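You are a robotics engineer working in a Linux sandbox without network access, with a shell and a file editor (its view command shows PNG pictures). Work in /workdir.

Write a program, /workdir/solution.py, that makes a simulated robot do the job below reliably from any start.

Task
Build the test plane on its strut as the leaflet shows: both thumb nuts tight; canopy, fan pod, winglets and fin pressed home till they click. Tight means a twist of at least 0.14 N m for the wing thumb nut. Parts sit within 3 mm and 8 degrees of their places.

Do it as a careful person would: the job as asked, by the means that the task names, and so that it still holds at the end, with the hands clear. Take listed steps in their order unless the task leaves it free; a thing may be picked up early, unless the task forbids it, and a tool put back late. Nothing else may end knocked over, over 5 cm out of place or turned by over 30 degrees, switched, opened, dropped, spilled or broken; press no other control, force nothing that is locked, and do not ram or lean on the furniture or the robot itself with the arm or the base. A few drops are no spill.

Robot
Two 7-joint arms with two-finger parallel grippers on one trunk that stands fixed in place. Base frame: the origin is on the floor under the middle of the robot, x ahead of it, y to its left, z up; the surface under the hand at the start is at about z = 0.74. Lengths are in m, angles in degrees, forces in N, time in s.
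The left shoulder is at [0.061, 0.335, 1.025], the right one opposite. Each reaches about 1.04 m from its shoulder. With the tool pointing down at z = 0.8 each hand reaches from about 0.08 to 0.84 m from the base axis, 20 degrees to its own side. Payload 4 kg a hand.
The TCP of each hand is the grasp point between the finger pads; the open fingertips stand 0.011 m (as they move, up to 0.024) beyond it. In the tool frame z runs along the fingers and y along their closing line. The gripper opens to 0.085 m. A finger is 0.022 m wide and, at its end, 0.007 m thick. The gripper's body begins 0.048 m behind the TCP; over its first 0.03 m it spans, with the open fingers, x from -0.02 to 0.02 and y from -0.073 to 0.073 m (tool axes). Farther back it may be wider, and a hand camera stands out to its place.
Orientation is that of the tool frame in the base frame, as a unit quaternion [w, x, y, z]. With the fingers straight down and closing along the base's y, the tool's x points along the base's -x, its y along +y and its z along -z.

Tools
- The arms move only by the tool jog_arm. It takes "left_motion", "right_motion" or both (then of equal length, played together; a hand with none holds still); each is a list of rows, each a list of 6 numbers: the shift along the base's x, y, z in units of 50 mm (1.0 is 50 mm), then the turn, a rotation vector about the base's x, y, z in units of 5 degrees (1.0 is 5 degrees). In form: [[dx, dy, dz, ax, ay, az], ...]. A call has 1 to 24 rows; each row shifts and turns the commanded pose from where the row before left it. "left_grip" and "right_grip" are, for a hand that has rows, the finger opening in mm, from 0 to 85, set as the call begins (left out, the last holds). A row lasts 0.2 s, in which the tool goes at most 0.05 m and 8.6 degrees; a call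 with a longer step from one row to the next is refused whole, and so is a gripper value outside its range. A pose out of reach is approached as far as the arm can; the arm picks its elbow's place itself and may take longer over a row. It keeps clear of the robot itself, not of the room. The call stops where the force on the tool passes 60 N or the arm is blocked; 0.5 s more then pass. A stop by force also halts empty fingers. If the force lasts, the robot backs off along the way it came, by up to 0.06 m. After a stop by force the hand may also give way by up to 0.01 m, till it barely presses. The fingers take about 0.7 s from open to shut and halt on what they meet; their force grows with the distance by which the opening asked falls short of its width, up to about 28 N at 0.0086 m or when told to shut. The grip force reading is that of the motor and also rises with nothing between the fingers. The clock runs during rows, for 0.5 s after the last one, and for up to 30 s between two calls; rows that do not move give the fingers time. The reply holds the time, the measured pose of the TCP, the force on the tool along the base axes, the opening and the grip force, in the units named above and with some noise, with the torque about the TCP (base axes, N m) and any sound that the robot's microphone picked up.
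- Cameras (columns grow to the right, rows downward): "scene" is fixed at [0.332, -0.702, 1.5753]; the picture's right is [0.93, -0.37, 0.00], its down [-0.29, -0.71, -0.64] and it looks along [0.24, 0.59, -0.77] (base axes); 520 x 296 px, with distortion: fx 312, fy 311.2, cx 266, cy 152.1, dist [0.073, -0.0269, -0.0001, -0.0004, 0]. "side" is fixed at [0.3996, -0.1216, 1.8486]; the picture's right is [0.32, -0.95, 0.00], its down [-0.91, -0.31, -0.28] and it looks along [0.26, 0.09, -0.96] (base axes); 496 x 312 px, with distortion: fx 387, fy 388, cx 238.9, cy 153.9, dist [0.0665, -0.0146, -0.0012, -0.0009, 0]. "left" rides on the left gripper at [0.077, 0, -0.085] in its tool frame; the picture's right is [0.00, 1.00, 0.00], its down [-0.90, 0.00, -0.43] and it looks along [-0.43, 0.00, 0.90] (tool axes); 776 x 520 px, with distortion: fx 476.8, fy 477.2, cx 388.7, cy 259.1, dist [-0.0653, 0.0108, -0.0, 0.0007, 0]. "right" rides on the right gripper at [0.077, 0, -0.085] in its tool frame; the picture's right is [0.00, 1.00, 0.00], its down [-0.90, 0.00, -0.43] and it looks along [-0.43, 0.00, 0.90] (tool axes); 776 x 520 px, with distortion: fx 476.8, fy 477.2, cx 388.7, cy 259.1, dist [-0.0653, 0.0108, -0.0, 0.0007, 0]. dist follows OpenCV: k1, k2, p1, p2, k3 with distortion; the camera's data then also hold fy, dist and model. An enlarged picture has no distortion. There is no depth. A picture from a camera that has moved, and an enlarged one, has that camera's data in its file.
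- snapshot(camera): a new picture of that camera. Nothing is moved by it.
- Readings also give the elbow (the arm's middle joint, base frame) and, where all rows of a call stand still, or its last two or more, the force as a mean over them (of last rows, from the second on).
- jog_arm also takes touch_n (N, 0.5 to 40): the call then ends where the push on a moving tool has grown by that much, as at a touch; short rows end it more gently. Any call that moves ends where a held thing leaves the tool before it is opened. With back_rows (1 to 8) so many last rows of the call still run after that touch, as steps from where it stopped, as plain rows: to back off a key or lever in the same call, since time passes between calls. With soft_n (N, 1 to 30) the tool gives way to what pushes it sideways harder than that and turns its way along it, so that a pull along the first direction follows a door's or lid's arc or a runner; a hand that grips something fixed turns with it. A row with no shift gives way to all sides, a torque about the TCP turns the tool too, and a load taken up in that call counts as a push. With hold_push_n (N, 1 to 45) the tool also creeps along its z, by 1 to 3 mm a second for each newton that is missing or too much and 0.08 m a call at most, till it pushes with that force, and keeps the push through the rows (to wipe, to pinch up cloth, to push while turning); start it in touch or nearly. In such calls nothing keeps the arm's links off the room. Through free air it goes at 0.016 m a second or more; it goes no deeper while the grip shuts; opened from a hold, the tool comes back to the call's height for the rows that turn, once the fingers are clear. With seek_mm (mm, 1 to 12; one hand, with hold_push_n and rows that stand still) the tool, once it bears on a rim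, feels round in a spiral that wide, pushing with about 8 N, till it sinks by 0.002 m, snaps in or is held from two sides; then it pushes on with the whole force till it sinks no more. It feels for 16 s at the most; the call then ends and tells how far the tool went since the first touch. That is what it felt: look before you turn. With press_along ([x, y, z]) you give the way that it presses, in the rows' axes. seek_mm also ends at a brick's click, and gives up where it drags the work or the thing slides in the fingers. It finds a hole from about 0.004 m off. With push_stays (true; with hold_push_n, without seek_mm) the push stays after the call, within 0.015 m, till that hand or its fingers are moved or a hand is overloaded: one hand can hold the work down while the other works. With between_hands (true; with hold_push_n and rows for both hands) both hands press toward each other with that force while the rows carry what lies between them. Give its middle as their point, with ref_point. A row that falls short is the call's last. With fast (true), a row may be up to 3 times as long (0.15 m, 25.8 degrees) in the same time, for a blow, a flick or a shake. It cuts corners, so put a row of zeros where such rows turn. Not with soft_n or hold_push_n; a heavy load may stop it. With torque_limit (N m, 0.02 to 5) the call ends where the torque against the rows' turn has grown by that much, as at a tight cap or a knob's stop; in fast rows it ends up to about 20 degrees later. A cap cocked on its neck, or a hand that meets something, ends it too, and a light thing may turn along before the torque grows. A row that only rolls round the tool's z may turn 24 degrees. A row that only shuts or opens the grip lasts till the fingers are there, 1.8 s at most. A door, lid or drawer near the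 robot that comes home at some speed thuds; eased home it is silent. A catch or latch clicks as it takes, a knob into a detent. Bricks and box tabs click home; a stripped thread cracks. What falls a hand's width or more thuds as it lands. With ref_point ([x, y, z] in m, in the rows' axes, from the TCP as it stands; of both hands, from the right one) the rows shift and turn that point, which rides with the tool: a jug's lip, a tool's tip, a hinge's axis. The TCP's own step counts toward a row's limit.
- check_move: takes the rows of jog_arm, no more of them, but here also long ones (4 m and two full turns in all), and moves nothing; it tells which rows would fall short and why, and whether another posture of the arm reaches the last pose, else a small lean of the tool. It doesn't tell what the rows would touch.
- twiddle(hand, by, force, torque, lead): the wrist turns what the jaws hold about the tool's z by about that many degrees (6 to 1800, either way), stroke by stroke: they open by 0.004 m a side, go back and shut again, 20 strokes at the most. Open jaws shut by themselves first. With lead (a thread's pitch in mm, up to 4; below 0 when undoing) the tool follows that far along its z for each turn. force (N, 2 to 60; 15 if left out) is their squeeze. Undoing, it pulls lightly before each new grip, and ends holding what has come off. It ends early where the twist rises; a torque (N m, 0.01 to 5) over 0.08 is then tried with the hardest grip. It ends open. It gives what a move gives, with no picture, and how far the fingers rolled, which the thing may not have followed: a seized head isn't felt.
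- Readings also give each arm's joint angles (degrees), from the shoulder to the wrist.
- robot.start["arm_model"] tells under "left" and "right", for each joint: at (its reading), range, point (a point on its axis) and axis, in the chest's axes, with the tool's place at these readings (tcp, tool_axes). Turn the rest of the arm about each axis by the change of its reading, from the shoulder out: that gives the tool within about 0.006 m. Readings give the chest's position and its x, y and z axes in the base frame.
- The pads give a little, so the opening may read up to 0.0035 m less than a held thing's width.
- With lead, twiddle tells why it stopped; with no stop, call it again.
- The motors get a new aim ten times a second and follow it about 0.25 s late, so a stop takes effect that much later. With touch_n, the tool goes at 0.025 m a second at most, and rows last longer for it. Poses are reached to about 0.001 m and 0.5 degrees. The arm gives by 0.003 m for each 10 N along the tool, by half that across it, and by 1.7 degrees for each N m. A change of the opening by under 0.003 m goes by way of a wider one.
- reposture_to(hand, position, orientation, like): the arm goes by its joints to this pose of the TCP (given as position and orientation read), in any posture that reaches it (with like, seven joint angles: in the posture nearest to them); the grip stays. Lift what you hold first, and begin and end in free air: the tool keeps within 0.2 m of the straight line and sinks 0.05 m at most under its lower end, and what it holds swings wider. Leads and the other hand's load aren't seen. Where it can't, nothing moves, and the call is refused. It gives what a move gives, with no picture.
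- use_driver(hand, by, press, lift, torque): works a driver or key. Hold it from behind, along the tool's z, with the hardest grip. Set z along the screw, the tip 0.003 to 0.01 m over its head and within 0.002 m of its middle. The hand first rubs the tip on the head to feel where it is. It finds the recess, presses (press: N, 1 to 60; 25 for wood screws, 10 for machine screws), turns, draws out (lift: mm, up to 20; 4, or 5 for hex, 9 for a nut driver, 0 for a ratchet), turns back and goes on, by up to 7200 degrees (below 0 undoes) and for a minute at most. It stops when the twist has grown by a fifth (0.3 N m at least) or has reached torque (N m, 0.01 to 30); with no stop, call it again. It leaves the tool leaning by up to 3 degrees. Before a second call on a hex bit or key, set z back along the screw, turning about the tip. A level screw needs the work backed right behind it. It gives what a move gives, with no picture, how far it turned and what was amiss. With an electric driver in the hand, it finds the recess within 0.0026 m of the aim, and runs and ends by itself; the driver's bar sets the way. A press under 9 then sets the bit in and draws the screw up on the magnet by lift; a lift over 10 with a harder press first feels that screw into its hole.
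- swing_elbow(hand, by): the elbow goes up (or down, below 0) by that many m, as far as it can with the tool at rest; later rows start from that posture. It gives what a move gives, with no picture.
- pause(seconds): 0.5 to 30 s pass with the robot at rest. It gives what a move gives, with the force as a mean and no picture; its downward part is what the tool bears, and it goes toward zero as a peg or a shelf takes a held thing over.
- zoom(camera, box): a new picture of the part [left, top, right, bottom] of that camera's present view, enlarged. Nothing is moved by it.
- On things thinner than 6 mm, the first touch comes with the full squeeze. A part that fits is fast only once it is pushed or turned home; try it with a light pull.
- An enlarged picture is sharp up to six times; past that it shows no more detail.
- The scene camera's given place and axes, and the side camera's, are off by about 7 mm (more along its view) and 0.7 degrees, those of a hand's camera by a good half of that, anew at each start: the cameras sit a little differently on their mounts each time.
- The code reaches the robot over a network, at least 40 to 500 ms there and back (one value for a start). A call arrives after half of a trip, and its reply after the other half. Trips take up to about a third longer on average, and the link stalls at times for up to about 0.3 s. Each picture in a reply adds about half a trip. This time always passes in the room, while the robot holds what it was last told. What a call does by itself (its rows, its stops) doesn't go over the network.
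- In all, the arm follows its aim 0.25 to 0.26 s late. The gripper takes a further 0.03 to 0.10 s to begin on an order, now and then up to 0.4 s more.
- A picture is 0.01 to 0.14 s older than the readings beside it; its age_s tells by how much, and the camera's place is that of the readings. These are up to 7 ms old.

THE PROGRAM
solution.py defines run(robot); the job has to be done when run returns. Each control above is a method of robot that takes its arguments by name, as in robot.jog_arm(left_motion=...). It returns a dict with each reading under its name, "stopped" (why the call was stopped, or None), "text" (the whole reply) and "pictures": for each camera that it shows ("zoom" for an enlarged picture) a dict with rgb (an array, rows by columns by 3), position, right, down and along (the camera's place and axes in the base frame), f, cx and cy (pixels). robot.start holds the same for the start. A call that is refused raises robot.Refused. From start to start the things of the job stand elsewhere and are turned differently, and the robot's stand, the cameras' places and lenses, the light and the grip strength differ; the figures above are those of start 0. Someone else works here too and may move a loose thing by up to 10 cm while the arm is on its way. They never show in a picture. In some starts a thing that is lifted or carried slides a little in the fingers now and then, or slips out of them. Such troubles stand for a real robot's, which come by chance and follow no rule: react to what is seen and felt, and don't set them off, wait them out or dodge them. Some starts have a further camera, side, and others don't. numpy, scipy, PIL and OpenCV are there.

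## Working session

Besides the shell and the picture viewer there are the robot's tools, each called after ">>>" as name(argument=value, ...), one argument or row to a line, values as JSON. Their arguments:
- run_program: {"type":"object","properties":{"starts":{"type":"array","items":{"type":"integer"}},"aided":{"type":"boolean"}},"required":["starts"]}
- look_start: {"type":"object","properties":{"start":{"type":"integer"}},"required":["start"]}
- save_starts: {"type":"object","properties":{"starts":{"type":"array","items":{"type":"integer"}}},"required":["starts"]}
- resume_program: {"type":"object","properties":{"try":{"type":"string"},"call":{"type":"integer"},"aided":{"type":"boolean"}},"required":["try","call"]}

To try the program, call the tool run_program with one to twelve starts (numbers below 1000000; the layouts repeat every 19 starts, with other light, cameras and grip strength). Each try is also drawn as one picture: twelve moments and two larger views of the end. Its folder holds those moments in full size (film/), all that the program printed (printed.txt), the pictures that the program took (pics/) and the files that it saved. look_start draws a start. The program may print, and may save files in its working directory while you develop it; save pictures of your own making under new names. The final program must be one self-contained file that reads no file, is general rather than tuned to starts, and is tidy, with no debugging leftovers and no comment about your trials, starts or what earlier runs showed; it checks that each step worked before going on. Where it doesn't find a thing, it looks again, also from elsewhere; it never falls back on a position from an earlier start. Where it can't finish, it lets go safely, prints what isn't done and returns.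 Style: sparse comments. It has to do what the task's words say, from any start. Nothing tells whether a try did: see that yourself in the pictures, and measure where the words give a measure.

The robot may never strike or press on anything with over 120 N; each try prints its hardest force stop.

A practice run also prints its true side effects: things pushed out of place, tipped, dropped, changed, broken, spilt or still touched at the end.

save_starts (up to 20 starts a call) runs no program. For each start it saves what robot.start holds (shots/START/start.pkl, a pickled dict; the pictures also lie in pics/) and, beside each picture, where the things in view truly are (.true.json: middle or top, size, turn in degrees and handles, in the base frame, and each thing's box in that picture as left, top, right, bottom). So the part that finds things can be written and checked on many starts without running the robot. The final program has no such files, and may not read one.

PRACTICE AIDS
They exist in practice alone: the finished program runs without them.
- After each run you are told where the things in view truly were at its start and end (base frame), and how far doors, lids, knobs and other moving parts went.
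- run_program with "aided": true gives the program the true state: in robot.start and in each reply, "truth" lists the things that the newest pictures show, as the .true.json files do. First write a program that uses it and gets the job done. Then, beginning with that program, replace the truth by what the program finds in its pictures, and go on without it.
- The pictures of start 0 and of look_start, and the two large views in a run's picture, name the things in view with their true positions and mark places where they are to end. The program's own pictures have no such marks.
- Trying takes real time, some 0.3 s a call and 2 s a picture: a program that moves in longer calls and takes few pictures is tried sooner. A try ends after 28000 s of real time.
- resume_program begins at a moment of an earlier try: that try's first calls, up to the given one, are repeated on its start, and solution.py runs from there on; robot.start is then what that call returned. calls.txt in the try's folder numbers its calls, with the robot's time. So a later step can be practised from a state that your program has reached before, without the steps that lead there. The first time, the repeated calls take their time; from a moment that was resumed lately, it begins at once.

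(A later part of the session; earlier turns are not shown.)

```bash
cd /workdir; for s in 2 16; do grep -n -m1 -A62 '== MOVE' runs/022_start$s/log.txt | cut -c1-170 | head -52; done
```

```text
62:== MOVE nose weight left mount roll0 w22 sqTrue tilt 5/5 cost 0.5 from [757.  113.3 740. ] [-1.9 -0.  -0. ] to [624.2 566.8 814.8] [-89.9   0.    0. ]
63-#43 t112 jog_ l motion=19 grip=36.0 -> [723.7 121.6 968.8] tilt5 F [-0.2, -0.2, 0.8] w36.3 J [-24. -22.]
64-#44 t114 repo l  -> [724.1 121.8 969.6] tilt5 F [-0.6, -1.0, -0.2] w36.3 J [ -2. -16.]
65-#45 t116 jog_ l motion=6 -> [751.8 112.4 846.6] tilt5 F [0.0, 0.1, 0.2] w36.3 J [ -1. -17.]
66-#46 picture v046 zoom
67-   fit check nose weight score 0.95 n102 moved [-0.9  1.   0. ] [-0.   0.  -2.3]
68-   alike 0.84 529
69-#47 t121 jog_ l touch_n=4 motion=9 -> [754.4 114.7 781.2] tilt5 F [0.9, 0.4, 0.4] w36.3 J [ -2. -14.]
70-#48 t122 jog_ l touch_n=4 motion=2 -> [755.  114.4 777.4] tilt5 F [0.1, 0.5, -0.3] w36.3 J [ -2. -14.]
71-#49 t124 jog_ l motion=3 grip=0.0 -> [755.  114.5 777.5] tilt5 F [-0.2, 0.3, -0.8] w21.9 J [ -2. -14.]
72-#50 t128 jog_ l motion=19 -> [624.  567.3 970.1] tilt5 F [-0.5, -0.7, -1.5] w21.9 J [-22. 107.]
73-#51 t130 repo l  -> [624.9 567.  970.1] tilt5 F [0.2, 0.0, -0.6] w21.9 J [ -1. 115.]
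74-#52 t131 jog_ l motion=4 -> [624.5 567.3 881.1] tilt5 F [0.2, 0.7, -0.6] w21.9 J [ -2. 116.]
75-#53 picture v053 zoom
76-   fit in_hand nose weight score 0.65 n83 moved [1.2 0.3 0.1] [-0.   0.2  0. ]
77-   hold !! SLID [-2.  -0.3  5.2] [-0.   0.6 -0. ]
78-   fit aligned joined score 0.92 n147 moved [-0.5 -0.2  0. ] [ 0. -0. -0.]
79-#54 t133 jog_ l motion=2 -> [624.9 566.3 870.9] tilt5 F [0.3, 0.0, -0.5] w21.9 J [ -2. 115.]
80-#55 t134 jog_ l touch_n=4 motion=7 -> [624.7 567.  864.1] tilt4 F [-0.6, 1.7, 0.0] w21.9 J [ -2. 115.] stopped in row 6 (left hand): TOUCH; 
81-#56 t135 jog_ l motion=1 -> [624.8 565.3 870.2] tilt5 F [-0.2, 1.1, -1.5] w21.9 J [ -2. 115.]
82-#57 t137 jog_ l touch_n=4 motion=7 -> [624.6 567.6 862.8] tilt4 F [0.0, 1.7, -0.6] w21.9 J [ -2. 115.] stopped in row 6 (left hand): TOUCH; 
83-#58 t139 jog_ l hold_push_n=8 press_along=[0.0, 0.0, -1.0] motion=6 -> [624.5 567.8 852.9] tilt4 F [-1.3, 3.1, 7.2] w21.9 J [ -2. 115.]
84-#59 t140 jog_ l motion=1 grip=30.0 -> [624.4 567.8 853. ] tilt4 F [-0.5, -0.4, -0.6] w30.1 J [ -2. 115.]
85-#60 t142 jog_ l motion=6 -> [623.8 570.6 917.3] tilt5 F [0.6, -0.1, 0.3] w30.1 J [ -3. 116.]
86-#61 picture v061 zoom
87-   fit aligned joined score 0.95 n163 moved [-0.4 -0.1 -0. ] [ 0.  0. -0.]
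88-   fit in_place nose weight score 0.57 n58 moved [ 0.1 -0.2 -0. ] [0.2 0.1 0. ]
89-   fit in_place nose weight score 0.94 n63 moved [-0.8  0.   1.3] [-0.  -0.6  0. ]
90-   fit in_place nose weight score 0.93 n66 moved [-0.2 -0.1  0.2] [-0.1 -0.4 -0. ]
91-   fit in_place nose weight score 0.85 n68 moved [ 0.  -0.2  0.1] [0.1 0.1 0. ]
92-   alike 0.83 536
93-!! TROUBLE the nose weight does not sit in its place
94-!! step the nose weight does not sit in its place
95--- state 61
96-!! step no way to take the nose weight
97--- state 61
98-#62 t146 jog_ l motion=14 grip=85.0 -> [626.6 565.6 964.7] tilt15 F [-0.2, 0.4, -0.6] w85.0 J [16. 37.]
99-#63 t148 repo l  -> [626.6 567.8 969.9] tilt15 F [-0.1, -0.2, 0.7] w85.0 J [ 0. 30.]
100-#64 t149 jog_ l motion=3 -> [626.6 568.4 933.8] tilt15 F [-0.7, -0.1, 0.1] w85.0 J [-0. 30.]
101-#65 picture v065 wide
102-#66 t153 jog_ l motion=14 grip=85.0 -> [624.4 619.4 969.2] tilt0 F [-0.3, -0.6, 0.2] w85.0 J [ 23. -55.]
103-#67 t154 repo l  -> [624.8 619.4 969.7] tilt0 F [0.5, -0.1, -1.1] w85.0 J [  1. -62.]
104-#68 t156 jog_ l motion=3 -> [624.7 618.4 926.6] tilt0 F [1.0, 0.4, -0.4] w85.0 J [  1. -62.]
105-#69 picture v069 wide
106-  recognise nose weight 2 (False,) {} False 0.6s
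107-  recognise nose weight 2 (True,) {} False 0.0s
108-#70 t162 jog_ l motion=24 grip=85.0 -> [624.9 515.2 969.9] tilt0 F [0.2, 0.4, 0.2] w85.0 J [-35.  94.]
109-#71 t164 repo l  -> [624.8 515.1 970.1] tilt0 F [-0.1, -0.1, -0.9] w85.0 J [  0. 108.]
110-#72 t165 jog_ l motion=3 -> [625.7 515.7 926.3] tilt0 F [0.5, 0.5, -0.7] w85.0 J [ -0. 108.]
111-#73 picture v073 wide
112-  recognise nose weight 3 (False,) {} False 0.3s
113-  recognise nose weight 3 (True,) {} False 0.0s
58:== MOVE nose weight right mount roll0 w14 sqTrue tilt 15/15 cost 1.2 from [ 609.9 -345.3  740.1] [109.3   0.    0. ] to [674.7 117.6 814.7] [90.  0.  0.]
59-#39 t99 jog_ l motion=14 -> [ 299.9  330.3 1055.3] tilt0 F [-0.2, 0.9, 0.1] w85.3 J [11. -2.]
60-#40 t102 jog_ r motion=7 grip=28.0 -> [ 586.1 -349.   972.9] tilt15 F [0.9, -0.6, 0.4] w27.6 J [14. 36.]
61-#41 t104 jog_ r motion=6 -> [ 589.4 -352.8  848.7] tilt15 F [0.3, -0.8, -0.5] w27.6 J [ 9. 43.]
62-#42 picture v042 zoom
63-   fit check nose weight score 0.96 n66 moved [ 0.1 -0.1 -0. ] [0.  0.  0.1]
64-   alike 0.88 414
65-#43 t108 jog_ r touch_n=4 motion=9 -> [ 604.4 -346.5  782.2] tilt15 F [0.5, 1.2, -0.1] w27.6 J [ 5. 45.]
66-#44 t109 jog_ r touch_n=4 motion=2 -> [ 605.  -345.   778.3] tilt15 F [0.1, 0.4, 0.0] w27.6 J [ 5. 45.]
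67-#45 t110 jog_ r motion=2 -> [ 605.4 -345.9  779.7] tilt15 F [-0.5, 0.6, 0.5] w27.6 J [ 5. 45.]
68-#46 t112 jog_ r motion=2 -> [ 604.6 -344.8  779.2] tilt15 F [-0.3, -0.9, -1.1] w27.6 J [ 4. 45.]
69-#47 t112 jog_ r motion=2 -> [ 604.9 -345.   779.5] tilt15 F [-0.7, 0.0, -0.3] w27.6 J [ 4. 45.]
70-#48 t114 jog_ r motion=2 -> [ 604.6 -345.   779.4] tilt15 F [0.7, -0.8, 0.3] w27.6 J [ 5. 45.]
71-#49 t115 jog_ r motion=3 grip=0.0 -> [ 604.7 -345.1  779.7] tilt15 F [0.1, -0.2, -0.3] w14.3 J [ 5. 45.]
72-#50 t120 jog_ r motion=18 -> [652.9 104.9 971.6] tilt15 F [-0.9, 0.2, -0.4] w14.3 J [ 23. -34.]
73-#51 t122 repo r  -> [654.2 104.4 970.7] tilt15 F [0.7, -0.4, 0.1] w14.3 J [  1. -40.]
74-#52 t123 jog_ r motion=5 -> [671.7 117.8 882.9] tilt15 F [-0.4, 0.2, 0.1] w14.3 J [  1. -41.]
75-#53 picture v053 zoom
76-   fit in_hand nose weight score 0.95 n44 moved [ 0.1  0.3 -0.1] [-0.1 -0.   0. ]
77-   hold  [-0.3 -0.1 -0. ] [ 0.   0.1 -0. ]
78-   fit aligned joined score 0.67 n239 moved [-1. -0.  0.] [-0. -0. -0.]
79-#54 t125 jog_ r motion=2 -> [671.  115.9 867.9] tilt15 F [-1.1, -0.1, -0.4] w14.3 J [  1. -42.]
80-#55 t126 jog_ r touch_n=4 motion=7 -> [669.9 117.5 862.8] tilt15 F [-0.7, -1.1, 0.1] w14.3 J [  1. -42.] stopped in row 5 (right hand): TOUCH; 
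81-#56 t127 jog_ r motion=1 -> [670.  116.4 867.7] tilt15 F [0.1, 0.8, -1.0] w14.3 J [  1. -42.]
82-#57 t129 jog_ r touch_n=4 motion=7 -> [669.8 117.1 862.4] tilt15 F [-1.2, 0.9, -1.1] w14.3 J [  1. -42.] stopped in row 5 (right hand): TOUCH; 
83-#58 t137 jog_ r hold_push_n=8 press_along=[-0.0, -0.0, -1.0] seek_mm=2.5 motion=6 -> [668.9 115.7 852.7] tilt16 F [0.2, 0.2, 0.2] w14.3 J [  1. -43.] the right tool we
84-#59 t138 jog_ r motion=1 grip=22.0 -> [668.6 115.6 852.7] tilt16 F [0.0, 0.1, -0.6] w22.1 J [  1. -43.]
85-#60 t140 jog_ r motion=6 -> [651.5 116.2 919.8] tilt15 F [0.8, 0.5, -0.2] w22.1 J [  1. -42.]
86-#61 picture v061 zoom
87-   fit aligned joined score 0.82 n285 moved [-1.4 -0.   0. ] [-0. -0. -0.]
88-   fit in_place nose weight score 0.66 n53 moved [0.2 0.2 0.2] [-0.1  0.1  0. ]
89-   fit in_place nose weight score 0.78 n53 moved [0.1 0.3 0.2] [-0.3  0.   0. ]
90-   fit in_place nose weight score 0.96 n53 moved [-0.1  0.2  0.3] [-0.1 -0.1 -0. ]
91-   fit in_place nose weight score 0.97 n54 moved [-0.1 -0.  -0.2] [-0.1 -0.1  0. ]
92-   alike 0.91 418
93-!! TROUBLE the nose weight does not sit in its place
94-!! step the nose weight does not sit in its place
95--- state 61
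96-== MOVE nose weight left mount roll0 w22 sqTrue tilt 0/0 cost 0.5 from [674.7 117.5 815. ] [90.1 -0.1 -0.1] to [674.7 117.6 814.7] [90.  0.  0.]
97-#62 t145 jog_ r motion=15 -> [ 299.  -330.2 1054.2] tilt0 F [-0.1, 0.4, 0.1] w22.1 J [10. -2.]
98-#63 t147 repo r  -> [ 300.3 -329.6 1055. ] tilt0 F [0.4, -1.2, 0.2] w22.1 J [ 1. -0.]
99-#64 t150 jog_ l motion=11 grip=36.0 -> [674.  115.8 971.7] tilt0 F [0.9, 0.6, 0.9] w35.9 J [  17. -104.]
100-#65 t151 jog_ l motion=3 -> [673.8 116.9 923. ] tilt0 F [0.2, -0.5, 0.6] w35.9 J [  17. -103.]
101-#66 picture v066 zoom
102-   fit check nose weight score 0.84 n69 moved [-0. -0. -0.] [ 0.  -0.1 -0. ]
103-   alike 0.55 547
104-#67 t155 jog_ l touch_n=4 motion=9 -> [674.4 118.6 856.7] tilt0 F [1.1, -1.1, 0.3] w35.9 J [  16. -102.]
105-#68 t156 jog_ l touch_n=4 motion=2 -> [675.5 118.8 853. ] tilt0 F [-0.6, -0.5, 1.1] w35.9 J [  16. -102.]
106-#69 t157 jog_ l motion=2 -> [675.6 118.8 853.2] tilt0 F [1.0, -0.7, 0.3] w35.9 J [  16. -102.]
107-#70 t158 jog_ l motion=2 -> [675.7 119.  852.1] tilt0 F [1.2, -0.8, -0.3] w35.9 J [  16. -102.]
108-#71 t159 jog_ l motion=2 -> [676.5 118.1 852.3] tilt0 F [1.2, 0.2, 0.3] w35.9 J [  17. -102.]
109-#72 t160 jog_ l motion=2 -> [676.5 118.2 852.5] tilt0 F [0.0, -0.3, -0.5] w35.9 J [  17. -102.]
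```

```bash
cd /workdir && ls && wc -l src/*.py && cat src/a_geometry.py src/b_shapes.py
```

```text
_all.py
allplan.sh
colours.pkl
dbg.py
dbg_plan.py
dev.py
e4.py
e5.py
e6.py
e7.py
e8.py
exp_lib.py
exp_lib2.py
f1.pkl
f1.py
f2.pkl
f2.py
f3.py
f4.py
f5.py
g1.py
g2.py
g3.py
h1.py
h2.py
h3.py
h4.py
h5.py
h6.py
h7.py
k1.py
k2.py
k3.py
lay.py
mk.sh
mont.py
old
pics
runs
shots
show.py
sim_plan.py
solution.py
src
start0
t5.py
tab.py
  225 src/a_geometry.py
  132 src/b_shapes.py
  238 src/c_vision.py
  209 src/d_hand.py
  257 src/e_scene.py
  350 src/f_plan.py
  410 src/g_build.py
 1821 total
"""Builds the test plane on its strut, step by step as the leaflet shows."""
import collections
import functools
import itertools

import cv2
import numpy as np
from scipy.spatial import ConvexHull
from scipy.spatial.transform import Rotation

MM, TABLE_Z = 0.001, 0.74
EX, EY, EZ = np.eye(3)
UPRIGHT = np.diag([1.0, -1.0, -1.0])


# ---------------------------------------------------------------- geometry

def cross(a, b):
    return np.array([a[1] * b[2] - a[2] * b[1], a[2] * b[0] - a[0] * b[2], a[0] * b[1] - a[1] * b[0]])


def turn(axis, degrees):
    return cv2.Rodrigues(np.radians(degrees) * np.asarray(axis, float))[0]


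def rotvec(R):
    return Rotation.from_matrix(R).as_rotvec(degrees=True)


def norm(v):
    return np.sqrt(np.einsum("...i,...i", v, v))


def unit(v):
    return v / (norm(v)[..., None] + 1e-12)


def angle(a, b):
    return np.degrees(np.arctan2(norm(cross(a, b)), a @ b))


def swing(a, b):
    """The least turn that takes direction a to b."""
    axis = cross(a, b)
    return turn(unit(axis if norm(axis) > 1e-9 else cross(a, EY + 0.01)), angle(a, b))


def heading(v):
    return np.degrees(np.arctan2(v[1], v[0]))


def within(points, low, high):
    inside = (points > low) & (points < high)
    return inside[:, 0] & inside[:, 1] & inside[:, 2]


def pose(p=(0, 0, 0), R=None):
    T = np.eye(4)
    T[:3, 3] = p
    if R is not None:
        T[:3, :3] = R
    return T


def inv(T):
    return pose(-T[:3, :3].T @ T[:3, 3], T[:3, :3].T)


def apply(T, points):
    return np.asarray(points) @ T[:3, :3].T + T[:3, 3]


def shifted(T, shift):
    return pose(shift) @ T


def turned(T, R, centre):
    return pose(centre, R) @ shifted(T, -centre)


def apart(A, B):
    """Distance and angle between two poses."""
    return norm(A[:3, 3] - B[:3, 3]), norm(rotvec(A[:3, :3] @ B[:3, :3].T))


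class Solid:
    """The convex hull of points given in mm."""

    def __init__(self, points, colour="dark", edges=True):
        points = np.asarray(points, float) * MM
        self.hull = ConvexHull(points)
        self.corners = points[self.hull.vertices]
        self.planes = self.hull.equations[np.unique(self.hull.equations.round(5), axis=0, return_index=True)[1]]
        self.colour, self.has_edges = colour, edges

    def edges(self):
        hull = self.hull
        for i, (face, others) in enumerate(zip(hull.simplices, hull.neighbors)):
            for k, j in enumerate(others):
                n1, n2 = hull.equations[i, :3], hull.equations[j, :3]
                if i < j and n1 @ n2 < 0.99999:
                    a, b = hull.points[np.delete(face, k)]
                    yield a, b, n1, n2, n1 @ n2 < 0.6

    def skin(self, gap):
        points = []
        for face in self.hull.points[self.hull.simplices]:
            sides = norm(face - np.roll(face, 1, 0))
            a, b, c = np.roll(face, 2 - sides.argmin(), 0)
            u, v = np.meshgrid(*(np.linspace(0, 1, int(1.5 * side / gap) + 2) for side in (sides.max(), sides.min())))
            points.append(a + np.outer(u, b - a) + np.outer(u * v, c - b))
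        return np.vstack(points)


def box(x, y, z, colour="dark", edges=True):
    spans = [(-s, s) if np.isscalar(s) else s for s in (x, y, z)]
    return Solid(list(itertools.product(*spans)), colour, edges)


def ring(x, y, z, r, n=20):
    a = np.linspace(0, 2 * np.pi, n, endpoint=False)
    return np.c_[x + r * np.cos(a), y + r * np.sin(a), np.full(n, z)]


def rod(x, y, rings, colour="dark", edges=True, n=20):
    return Solid(np.vstack([ring(x, y, z, r, n) for z, r in rings]), colour, edges)


def oblong(x, y, z, half_x, half_y, corner=0.0):
    if not corner:
        return np.array([[x + i * half_x, y + j * half_y, z] for i, j in ((1, 1), (-1, 1), (-1, -1), (1, -1))])
    points = []
    for k, centre in enumerate(oblong(x, y, z, half_x - corner, half_y - corner)):
        a = np.radians(90 * k + np.arange(0, 91, 30))
        points.append(centre + corner * np.c_[np.cos(a), np.sin(a), 0 * a])
    return np.vstack(points)


class Shape:
    """Convex solids, and marks: closed outlines that face along a normal."""

    def __init__(self, solids, marks=(), gap=1.5):
        self.solids = solids
        lines = [e for s in solids if s.has_edges for e in s.edges()]
        for outline, normal in marks:
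            outline = np.asarray(outline) * MM
            lines += [(a, b, normal, normal, True) for a, b in zip(outline, np.roll(outline, 1, 0))]
        rows = []
        for a, b, n1, n2, sharp in lines:
            n = max(1, int(norm(b - a) / (gap * MM)))
            at = a + np.outer((np.arange(n) + 0.5) / n, b - a)
            rows.append(np.c_[at, np.tile(np.r_[unit(b - a), n1, n2, sharp], (n, 1))])
        rows = np.vstack(rows) if rows else np.zeros((0, 13))
        self.at, self.along, self.n1, self.n2 = (rows[:, i:i + 3] for i in (0, 3, 6, 9))
        self.sharp = rows[:, 12] > 0
        self.corners = np.vstack([s.corners for s in solids])
        self.middle = (self.corners.min(0) + self.corners.max(0)) / 2
        self.radius = norm(self.corners - self.middle).max()
        self.centres = np.array([(s.corners.min(0) + s.corners.max(0)) / 2 for s in solids])
        self.radii = np.array([norm(s.corners - c).max() for s, c in zip(solids, self.centres)])

    def skin(self):
        gap = 3 * MM
        points = np.vstack([self.corners] + [s.skin(gap) for s in self.solids])
        return points[np.unique(np.floor(points / gap) @ [1, 1e3, 1e6], return_index=True)[1]]

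    def sample(self):
        return np.vstack([self.corners, self.skin[::len(self.skin) // 1500 + 1]])

    def rests(self):
        """The directions that point up when it lies on a table, the steadiest first."""
        centre = np.average([s.corners.mean(0) for s in self.solids], 0, [s.hull.volume for s in self.solids])
        hull, found = ConvexHull(self.corners), {}
        for face, plane in zip(hull.points[hull.simplices], hull.equations):
            sides = np.cross(np.roll(face, 1, 0) - face, centre - face) @ plane[:3]
            if sides.min() > -1e-9 or sides.max() < 1e-9:
                found[tuple(plane[:3].round(2))] = -plane[:3] @ centre - plane[3], -plane[:3]
        return [up for _, up in sorted(found.values(), key=lambda rest: rest[0])[:8]]

    def resting(self, up, yaw, point, level):
        """The pose in which it lies on that level with its middle over the point."""
        R = turn(EZ, yaw) @ swing(up, EZ)
        return pose(np.r_[(point - R @ self.middle)[:2], level - (self.corners @ up).min()], R)

    def landed(self, T, up):
        """The pose after it has settled on the table from T, with `up` upwards."""
        T = turned(T, swing(T[:3, :3] @ up, EZ), apply(T, self.middle))
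        return shifted(T, EZ * (TABLE_Z - apply(T, self.corners)[:, 2].min()))

    def hides(self, points, eye, grow=-0.3 * MM):
        """Which of the points are hidden from the eye (all in the shape's own frame)."""
        hidden = np.zeros(len(points), bool)
        way = eye - points
        to = self.centres[:, None] - points
        nearest = np.clip((to * way).sum(2) / (way ** 2).sum(1), 0, 1)
        passing = norm(nearest[..., None] * way - to) < self.radii[:, None] + abs(grow)
        for i in np.flatnonzero(passing.any(1)):
            solid, near = self.solids[i], np.flatnonzero(passing[i] & ~hidden)
            height = points[near] @ solid.planes[:, :3].T + solid.planes[:, 3] - grow
            rate = way[near] @ solid.planes[:, :3].T
            t = -height / np.where(np.abs(rate) < 1e-12, 1e-12, rate)
            enter = np.where(rate < 0, t, 0).max(1)
            leave = np.where(rate >= 0, t, 1).min(1)
            hidden[near] |= np.maximum(enter, 0) < leave
        return hidden

    def seen_edges(self, eye):
        way = unit(eye - self.at)
        f1, f2 = (self.n1 * way).sum(1), (self.n2 * way).sum(1)
        keep = np.flatnonzero((f1 * f2 < 0) | (self.sharp & (f1 > 0.05) & (f2 > 0.05)))
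        return keep[~self.hides(self.at[keep], eye)]


def joined(things, origin):
    """Several shapes at their poses as one, in the frame `origin`."""
    things = [(shape, inv(origin) @ T) for shape, T in things]
    whole = Shape([Solid(apply(T, s.corners) / MM, s.colour, False) for shape, T in things for s in shape.solids])
    whole.at = np.vstack([apply(T, shape.at) for shape, T in things])
    whole.along, whole.n1, whole.n2 = (np.vstack([getattr(shape, name) @ T[:3, :3].T for shape, T in things])
                                       for name in ("along", "n1", "n2"))
    whole.sharp = np.concatenate([shape.sharp for shape, _ in things])
    return whole


# ------------------------------------------------- the kit, in mm, x forward

def blade(outline, half, colour, edges=True):
    return Solid([(x, s * half, z) for x, z in outline for s in (1, -1)], colour, edges)


def tube(x0, x1, z, r, colour, edges=True):
    return Solid([(x, a, z + b) for a, b, _ in ring(0, 0, 0, r, 24) for x in (x0, x1)], colour, edges)


def brick(half_x, half_y, height, corner, colour):
    return Shape([Solid(np.vstack([oblong(0, 0, z, half_x, half_y, corner) for z in (0, height)]), colour)])


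def fuselage_shape():
    def rib(x, half, top, depth):
        return [(x, s * half * w, top - depth * d) for s in (1, -1) for w, d in ((0.8, 0), (1, 0.3), (1, 0.7), (0.6, 1))]

    body = (rib(-128, 9.5, 0, 15) + rib(-90, 17, 0, 26) + rib(-35, 24, 0, 36) + rib(138, 24, 0, 36)
            + rib(154, 20.5, -2, 31) + rib(166, 12, -6, 22))
    solids = [Solid(body, "white", False), Solid(rib(166, 12, -6, 22) + rib(177, 2, -15, 4), "orange", False),
              tube(-161, -128, -7, 5, "dark", False), box((-200.6, -160.9), 21.9, (-13.5, 0), "dark"),
              box((46.2, 139.9), 15.9, (0, 5.3), "wood"), box(60.2, 34.5, (-80, -74), "white", False),
              box(20, 7, (-74, -30), "white", False)]
    for s in (1, -1):
        solids += [box(24, sorted((s * 20.9, s * 48.1)), (-6, 0.01), "white"),
                   rod(STUD_X, s * STUD_Y, [(0, 2), (21, 2)], "white", False, 8),
                   rod(TAIL_X, s * 16, [(0, 2), (4, 2), (8, 0.8)], "white", False, 8)]
    holes = [(-56.35, 0, 0, 12, 6.1), (-92.4, 0, 0, 12, 6.1), (-117.5, 0, 0, 3, 3), (58.8, 0, 5.3, 7.35, 12.3),
             (93.05, 0, 5.3, 22.5, 11.8), (127.35, 0, 5.3, 7.3, 11.3), (TAIL_X, 0, 0, 10, 2.2)]
    return Shape(solids, [(oblong(*h), EZ) for h in holes], 2)


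def wing_shape():
    def rib(y, front, back, thick):
        foil = (0, .3), (.03, 0), (1, 0), (1, .08), (.7, .6), (.45, .93), (.3, 1), (.15, .88), (.05, .62)
        return [(front + (back - front) * u, y, thick * v) for u, v in foil]

    root, band, tip = (25.1, -33.2, 7.9), (19.4, -28.6, 7.5), (17.3, -26.9, 7.3)
    solids = [Solid(rib(50, *root) + rib(-50, *root) + rib(112, *band) + rib(-112, *band), "white"),
              Solid(np.r_[oblong(-2.2, 0, 22.6, 20, 9, 3), oblong(-2.2, 0, 2, 21, 9.5, 3)], "white")]
    marks = [(oblong(-2.1, 0, 22.6, 10, 2.8), EZ)]
    for s in (1, -1):
        solids += [Solid(rib(s * 112, *band) + rib(s * 135.2, *tip), "orange"),
                   box((-25.9, 16), sorted((s * 135.2, s * 147.2)), (0, 10.7), "orange")]
        marks += [(oblong(-4.1, s * 141.2, 10.7, 8.9, 2.6), EZ), (ring(0, s * STUD_Y, 9.2, 8.7), EZ),
                  (ring(0, s * STUD_Y, 9.2, 3, 12), EZ)]
    return Shape(solids, marks, 2)


def tailplane_shape():
    outline = (20.2, 22.1), (6.1, 62.3), (-18.1, 62.3), (-20.2, 22.1)
    plate = Solid([(x, s * y, z) for x, y in outline for s in (1, -1) for z in (0, 4.5)], "orange")
    return Shape([plate], [(oblong(0, 0, 4.5, 9.3, 2.2), EZ)] + [(ring(0, y, 4.5, 2.3, 12), EZ) for y in (16, -16)])


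def canopy_shape():
    front = (0, 50.4, 18.8), (8, 50.4, 18.8), (15.5, 47.4, 18.4), (20.4, 40.6, 16.3), (23, 30, 7)
    rear = (0, 50.4, 18.8), (16, 49.5, 18.8), (20.4, 44.7, 16.3), (23, 37, 7)
    levels = [oblong(s * x / 2, 0, z, x / 2, y, 5.4) for s, end in ((1, front), (-1, rear)) for z, x, y in end]
    return Shape([Solid(np.vstack(levels), "navy")])


def servo_shape():
    ears = [box(x, 5.9, (15, 17.1), "dark") for x in ((-16, -11.4), (11.4, 16))]
    labels = [box(8, y, (4, 11), "yellow", False) for y in ((-5.9, -5.8), (5.8, 5.9))]
    return Shape(ears + labels + [box(11.4, 5.9, (0, 22.4), "dark"), rod(5.5, 0, [(22.4, 5.7), (28, 5.7)], "dark"),
                         rod(5.5, 0, [(28, 5.7), (29.5, 5.7)], "white")], gap=1)


def rack_shape():
    return Shape([box(24, (-152, 72), (0, 17), "dark")], [(oblong(0, 50.3, 17, 10, 3.5), EZ)], 2)


STUD_X, STUD_Y, TAIL_X = 3.8, 38.0, -180.75
DECK_HEIGHT, THREAD_PITCH = 80 * MM, 0.8 * MM
FUSELAGE, RACK = fuselage_shape(), rack_shape()
SHAPES = {
    "nose weight": brick(7, 11, 22, 0.3, "yellow"),
    "battery": brick(22, 11.5, 29.5, 1.5, "yellow"),
    "receiver": brick(7, 12, 29.6, 1.2, "green"),
    "servo": servo_shape(),
    "canopy": canopy_shape(),
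    "tailplane": tailplane_shape(),
    "wing": wing_shape(),
    "thumb nut": Shape([rod(0, 0, [(3.5, 9.85), (11.6, 9.85)], "red", n=24), rod(0, 0, [(0, 6.2), (3.5, 6.2)], "red")],
                       [(ring(0, 0, 11.6, 2.9, 12), EZ)]),
    "winglet": Shape([blade([(-16, 6.3), (16, 6.3), (-7.8, 38.1), (-21.1, 38.1)], 2, "red"),
                      box(8, 2, (0, 6.3), "red")], gap=1),
    "fan pod": Shape([tube(-20, 14, 31, 15, "dark"), tube(14, 21.1, 31, 15.4, "orange"),
                      box(13.7, 4.5, (10.4, 17), "dark"), box(9, 2.4, (0, 10.4), "dark")]),
    "aerial": Shape([rod(0, 0, [(9.6, 4.9), (24.5, 4.9), (29.3, 3.3)], "dark"),
                     rod(0, 0, [(29.3, 3.3), (54, 2.9), (56, 1.8)], "dark"),
                     rod(0, 0, [(0, 2.4), (9.6, 2.4)], "yellow")], gap=1),
    "fin": Shape([blade([(-20, 12.4), (20, 12.4), (-6, 68.5), (-24, 68.5)], 2, "navy"),
                  box(9, 2, (0, 12.4), "navy")], gap=1),
}


# ---------------------------------------------------------------- the hand

CAMERA_IN_TOOL = pose([0.0768, 0, -0.0843], turn(EY, -25.42) @ turn(EZ, 90))


def tip_beyond(opening):
    """How far the fingertips stand beyond the TCP (mm) at this opening (mm)."""
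    return np.sqrt(57.15 ** 2 - (opening / 2 - 6) ** 2) - 32.4


@functools.cache
def gripper(opening, whole=True):
    """The fingers in the tool frame, with or without the wrist and camera behind them."""
    w, tip = opening / 2, tip_beyond(opening)
    elbow = 68 + w * 0.12, -62 - w * 0.55

    def link(half, *outline):
        return [Solid([(x, s * y, z) for y, z in outline for x in (half, -half)], edges=False) for s in (1, -1)]

    pad = [(x * a, u, tip - h) for a, h in ((7, 0), (9.8, 1.2), (11, 4), (11, 37.5)) for x in (1, -1) for u in (0, 6.7)]
    solids = [Solid([(x, s * (w + u), z) for x, u, z in pad], edges=False) for s in (1, -1)]
    solids += link(13, (w + 6, tip - 6), (w + 12, tip - 6), (w + 14, tip - 12), (w + 14, tip - 40), (w + 6, tip - 40))
    solids += link(18, (w, tip - 38), (w + 14, tip - 38), (w + 32, tip - 45), (w + 33, tip - 56), elbow,
                   (elbow[0] - 6, elbow[1] - 10), (30, -100), (5, -85), (w - 1, tip - 50))
    if whole:
        camera = [(x, y, z) for x, z in ((63, -95), (89, -81), (100, -104), (73, -116), (38, -126), (38, -114))
                  for y in (21, -21)]
        solids += [box(19.5, 32, (-100, -49), edges=False), rod(0, 0, [(-98, 39), (-310, 44)], edges=False, n=12),
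                   Solid(camera, edges=False), box((-57, 82), 47, (-168, -140), edges=False),
                   box((-56, -35), 20, (-120, -78), edges=False)]
    return Shape(solids)
```

```bash
cd /workdir && cat src/c_vision.py
```

```text
# ------------------------------------------------------------------ vision

# Log ratios red/green and green/blue against the mat, with their spreads.
COLOURS = {"mat": (0, 0, 0.07, 0.06), "white": (0.33, 0.02, 0.06, 0.05), "dark": (0.3, -0.03, 0.07, 0.06),
           "wood": (0.4, 0.21, 0.05, 0.06), "navy": (0.12, -0.3, 0.14, 0.08), "green": (-0.33, 0.32, 0.17, 0.09),
           "red": (1.35, 0.09, 0.3, 0.09), "orange": (0.98, 0.62, 0.14, 0.16), "yellow": (0.45, 0.85, 0.13, 0.24)}
CODE = {name: i for i, name in enumerate(COLOURS)}
ALIKE = np.eye(len(COLOURS))
ALIKE[CODE["navy"], CODE["dark"]] = ALIKE[CODE["white"], CODE["dark"]] = ALIKE[CODE["wood"], CODE["white"]] = 0.4
BLANK = 255


class View:
    """A picture with its camera; `mount` is the correction to the camera's stated pose."""

    def __init__(self, picture, mount, blockers=()):
        axes = np.array([picture["right"], picture["down"], picture["along"]]).T
        self.stated = pose(picture["position"], Rotation.from_matrix(axes).as_matrix())
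        self.f = np.array([picture["f"], picture.get("fy", picture["f"])])
        self.c = np.array([picture["cx"], picture["cy"]])
        self.dist = np.array(picture.get("dist", np.zeros(5)), float)
        self.rgb = picture["rgb"]
        self.size = np.array(self.rgb.shape[1::-1])
        self.mount, self.blockers = mount, list(blockers)
        self.nudge = np.zeros(3)
        self._tones = {}

    @property
    def T(self):
        return shifted(self.stated @ self.mount, self.nudge)

    def project(self, points):
        q = apply(inv(self.T), points)
        n = q[..., :2] / np.maximum(q[..., 2:], 1e-3)
        x, y = np.clip(n[..., 0], -2, 2), np.clip(n[..., 1], -2, 2)
        k1, k2, p1, p2 = self.dist[:4]
        r2 = x * x + y * y
        k = 1 + k1 * np.minimum(r2, 1.5) + k2 * np.minimum(r2, 1.5) ** 2
        return np.stack([x * k + 2 * p1 * x * y + p2 * (r2 + 2 * x * x),
                         y * k + 2 * p2 * x * y + p1 * (r2 + 2 * y * y)], -1) * self.f + self.c

    def on_level(self, pixels, z):
        K = np.array([[self.f[0], 0, self.c[0]], [0, self.f[1], self.c[1]], [0, 0, 1]])
        n = cv2.undistortPoints(np.array(pixels, float).reshape(-1, 1, 2), K, self.dist)[:, 0]
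        T = self.T
        rays = np.c_[n, np.ones(len(n))] @ T[:3, :3].T
        return T[:3, 3] + rays * ((z - T[2, 3]) / np.minimum(rays[:, 2], -1e-3))[:, None]

    def inside(self, pixels, border=2):
        return np.all((pixels >= border) & (pixels < self.size - 1 - border), axis=-1)

    def hidden(self, points, others=()):
        hidden = ~self.inside(self.project(points))
        for shape, T in self.blockers + list(others):
            back = inv(T)
            hidden |= shape.hides(apply(back, points), apply(back, self.T[:3, 3]), 0.3 * MM)
        return hidden

    def tones(self, blur):
        """Log brightness and two colour contrasts, which shadows change little."""
        if blur not in self._tones:
            logs = np.log(cv2.GaussianBlur(self.rgb.astype(np.float32), (0, 0), blur) + 40)
            mix = np.array([[0.33, 0.33, 0.33], [1.0, -1.0, 0], [0.5, 0.5, -1.0]], np.float32)
            self._tones[blur] = logs @ mix.T
        return self._tones[blur]

    def colours(self):
        logs = np.log(cv2.GaussianBlur(self.rgb.astype(np.float32), (0, 0), 0.6) + 8)
        teal = (logs[..., 1] - logs[..., 0] > 0.15) & (np.abs(logs[..., 1] - logs[..., 2]) < 0.22)
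        logs -= np.median(logs[teal], axis=0) if teal.mean() > 0.02 else np.log([85, 120, 118])
        a, b = logs[..., 0] - logs[..., 1], logs[..., 1] - logs[..., 2]
        codes = np.argmin([((a - a0) / sa) ** 2 + ((b - b0) / sb) ** 2 + 2 * np.log(sa * sb)
                           for a0, b0, sa, sb in COLOURS.values()], axis=0).astype(np.uint8)
        light = logs.mean(2)
        plain = (codes == CODE["white"]) | (codes == CODE["dark"]) | ((codes == CODE["mat"]) & (light < -1.15))
        codes[plain] = np.where(light > 0, CODE["white"], CODE["dark"])[plain]
        return codes

    def paint(self, shape, T, canvas, origin=0):
        """Draws the shape's solids in their colour codes, the nearer over the farther."""
        eye = apply(inv(T), self.T[:3, 3])
        pixels = (8 * (self.project(apply(T, shape.corners)) - origin)).astype(np.int32)
        pieces = zip(shape.solids, np.split(pixels, np.cumsum([len(s.corners) for s in shape.solids])))
        for solid, corners in sorted(pieces, key=lambda piece: -norm(piece[0].corners.mean(0) - eye)):
            cv2.fillConvexPoly(canvas, cv2.convexHull(corners), CODE[solid.colour], shift=3)
        return canvas

    def uncovered(self, others):
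        """The pixels that are hidden neither by the fingers nor by the other things."""
        canvas = np.full(self.rgb.shape[:2], BLANK, np.uint8)
        for shape, T in self.blockers:
            self.paint(shape, T, canvas)
        canvas = cv2.erode(canvas, np.ones((7, 7)))
        for shape, T in others:
            if apply(inv(self.T), T[:3, 3])[2] > 0:
                self.paint(shape, T, canvas)
        return cv2.erode(canvas, np.ones((5, 5))) == BLANK

    def patch(self, shape, T, free):
        """The shape drawn, the picture's colours and the free pixels, cut out with a border; and the cut's corner."""
        pixels = self.project(apply(T, shape.corners))
        border = int(6 * MM * self.f[0] / norm(T[:3, 3] - self.T[:3, 3])) + 1
        x0, y0 = low = np.clip(pixels.min(0) - border, 0, self.size).astype(int)
        x1, y1 = np.clip(pixels.max(0) + border + 1, 0, self.size).astype(int)
        drawn = np.full((y1 - y0, x1 - x0), BLANK, np.uint8)
        if drawn.size:
            self.paint(shape, T, drawn, low)
        return drawn, self.colours[y0:y1, x0:x1], free[y0:y1, x0:x1], low, border


def likeness(sights, shape, T, on_mat=True):
    """How well the colours in (view, free pixels) pairs agree with the shape, 0 to 1, and the area seen of it."""
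    odd = np.full(len(COLOURS), 0.5 * on_mat)
    odd[[CODE[s.colour] for s in shape.solids]], odd[CODE["mat"]] = on_mat, 0
    right, area, spilt = np.zeros(len(COLOURS)), np.zeros(len(COLOURS)), 0
    for view, free in sights:
        drawn, colours, free, _, border = view.patch(shape, T, free)
        inner = (drawn != BLANK) & free
        if inner.any():
            around = cv2.blur((drawn != BLANK).astype(np.float32), (2 * border - 1,) * 2) > 0.001
            pixel = (norm(T[:3, 3] - view.T[:3, 3]) / view.f[0]) ** 2
            right += np.bincount(drawn[inner], ALIKE[drawn[inner], colours[inner]], len(COLOURS)) * pixel
            area += np.bincount(drawn[inner], None, len(COLOURS)) * pixel
            spilt += odd[colours[around & free & ~inner]].sum() * pixel
    worst = np.min((right + 15 * MM ** 2) / (0.4 * area + 15 * MM ** 2), initial=1)
    return worst * right.sum() / (area.sum() + spilt + 20 * MM ** 2), area.sum()


def blobs(view, free, colours, height, on_mat=True):
    """Connected patches of the colours: their areas, and their middles on the level of `height`."""
    mask = (np.isin(view.colours, [CODE[c] for c in colours]) & free).astype(np.uint8)
    mask = cv2.morphologyEx(cv2.morphologyEx(mask, cv2.MORPH_CLOSE, np.ones((3, 3))), cv2.MORPH_OPEN, np.ones((3, 3)))
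    count, labels, stats, middles = cv2.connectedComponentsWithStats(mask)
    rim = cv2.dilate(labels.astype(np.float32), np.ones((9, 9))).astype(int) * (free & (labels == 0))
    green = np.bincount(rim[view.colours == CODE["mat"]], None, count) / (np.bincount(rim.ravel(), None, count) + 1)
    points = view.on_level(middles.clip(0, view.size), height)
    areas = stats[:, cv2.CC_STAT_AREA] * (norm(points - view.T[:3, 3]) / view.f[0]) ** 2
    return [(areas[i], points[i]) for i in range(1, count) if green[i] > 0.45 or not on_mat]


def onto_blob(view, free, shape, T, colours, point):
    """Slides the shape over the table until what is visible of its colours has its middle at the point."""
    for _ in range(3):
        drawn, _, clear, origin, _ = view.patch(shape, T, free)
        rows, columns = np.nonzero(np.isin(drawn, [CODE[c] for c in colours]) & clear)
        if not len(rows):
            break
        shift = point - view.on_level(origin + [columns.mean(), rows.mean()], point[2])[0]
        T = shifted(T, shift)
        if norm(shift) < 3 * MM:
            break
    return T


def find_edges(view, shape, T, reach, others=()):
    """For the shape's visible edge points: the picture's edge nearest to each, across the edge."""
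    eye = view.T[:3, 3]
    seen = shape.seen_edges(apply(inv(T), eye))
    seen = seen[~view.hidden(apply(T, shape.at[seen]), others)]
    at, along = apply(T, shape.at[seen]), shape.along[seen] @ T[:3, :3].T
    pixels = view.project(at)
    tangent = view.project(at + 0.1 * MM * along) - pixels
    scale = view.f[0] / norm(apply(T, shape.middle) - eye)
    keep = norm(tangent) > 0.025 * MM * scale
    seen, at, pixels, tangent = seen[keep], at[keep], pixels[keep], unit(tangent[keep])
    if len(at) < 3:
        return None
    normal = tangent[:, ::-1] * [1, -1]
    span = max(reach * scale, 2.0)
    blur = 0.7 if span < 8 else 1.2 if span < 20 else 2.4
    step = max(0.5, span / 16)
    offsets = np.arange(-int(span / step) - 2, int(span / step) + 3) * step
    profile = 0
    for slide in (-1.5, 0, 1.5):
        grid = ((pixels + slide * blur * tangent)[:, None] + offsets[:, None] * normal[:, None]).astype(np.float32)
        profile = profile + cv2.remap(view.tones(blur), grid[..., 0], grid[..., 1], cv2.INTER_LINEAR,
                                      borderMode=cv2.BORDER_REPLICATE) / 3
    slope = norm(profile[:, 2:] - profile[:, :-2]) / (2 * step) * blur
    before, middle, after = slope[:, :-2], slope[:, 1:-1], slope[:, 2:]
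    offsets = offsets[2:-2]
    merit = np.where((middle >= before) & (middle > after), np.sqrt(middle), 0) * np.exp(-0.7 * (offsets / span) ** 2)
    best = np.arange(len(at)), merit.argmax(1)
    bend = before[best] - 2 * middle[best] + after[best]
    offset = offsets[best[1]] + step * np.clip(0.5 * (before[best] - after[best]) / np.minimum(bend, -1e-9), -1, 1)
    strength = np.where(merit[best] > 0, np.clip((middle[best] - 0.006) / 0.03, 0, 1), 0)
    return dict(seen=seen, at=at, pixels=pixels, normal=normal, offset=offset, strength=strength, scale=scale)


class Fit:
    def __init__(self, T, score, count, spread):
        self.T, self.score, self.count, self.spread = T, score, count, spread


def fit_edges(views, shape, T, slack, reaches, others=(), mount_slack=None, nudge=0.0):
    """Moves the shape onto the edges in the views. `slack` holds, column by column, the shifts and turns
    (m, rad) that may be expected. With `mount_slack`, the camera's mount is fitted as well."""
    slack = np.diag(slack) if np.ndim(slack) == 1 else slack
    k = slack.shape[1]
    total = np.zeros(k + 6 + 3 * len(views))
    for reach in reaches:
        found = [find_edges(v, shape, T, reach * MM, others) for v in views]
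        centre = apply(T, shape.middle)
        rows = []
        for i, (view, e) in enumerate(zip(views, found)):
            if e is None:
                continue
            C = view.T
            J = np.stack([((view.project(e["at"] + 1e-4 * a) - e["pixels"]) * e["normal"]).sum(1) for a in np.eye(3)], 1)
            J /= 1e-4 * e["scale"]
            A = np.zeros((len(J), len(total)))
            A[:, :k] = np.c_[J, np.cross(e["at"] - centre, J)] @ slack
            if mount_slack is not None:
                A[:, k:k + 6] = -np.c_[J @ C[:3, :3], np.cross(e["at"] - C[:3, 3], J) @ C[:3, :3]] * mount_slack
            A[:, k + 6 + 3 * i:k + 9 + 3 * i] = -J * nudge
            rows.append(np.c_[A, e["offset"] / e["scale"], e["strength"]])
        if not rows:
            return Fit(T, 0.0, 0, np.inf)
        rows = np.vstack(rows)
        A, r, strength = rows[:, :-2], rows[:, -2], rows[:, -1]
        step = np.zeros(len(total))
        for width in np.array([0.8, 0.5, 0.35, 0.3, 0.3]) * reach * MM:
            w = strength / (1 + ((r - A @ step) / width) ** 2) ** 2 / max(2 * width, 0.6 * MM) ** 2
            H = A.T @ (A * w[:, None]) + np.eye(len(total))
            step = np.linalg.solve(H, A.T @ (w * r) - total)
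        total += step
        move = slack @ step[:k]
        T = shifted(turned(T, turn(move[3:], np.degrees(1)), centre), move[:3])
        if mount_slack is not None:
            move = step[k:k + 6] * mount_slack
            views[0].mount[:] = views[0].mount @ pose(move[:3], turn(move[3:], np.degrees(1)))
        for i, view in enumerate(views):
            view.nudge = view.nudge + nudge * step[k + 6 + 3 * i:k + 9 + 3 * i]
    score = np.mean(np.minimum(1, 2 * strength) * np.exp(-0.5 * ((r - A @ step) / (0.4 * MM)) ** 2))
    spread = np.sqrt(np.diag(slack @ np.linalg.inv(H)[:k, :k] @ slack.T))
    return Fit(T, score, len(r), spread)
```

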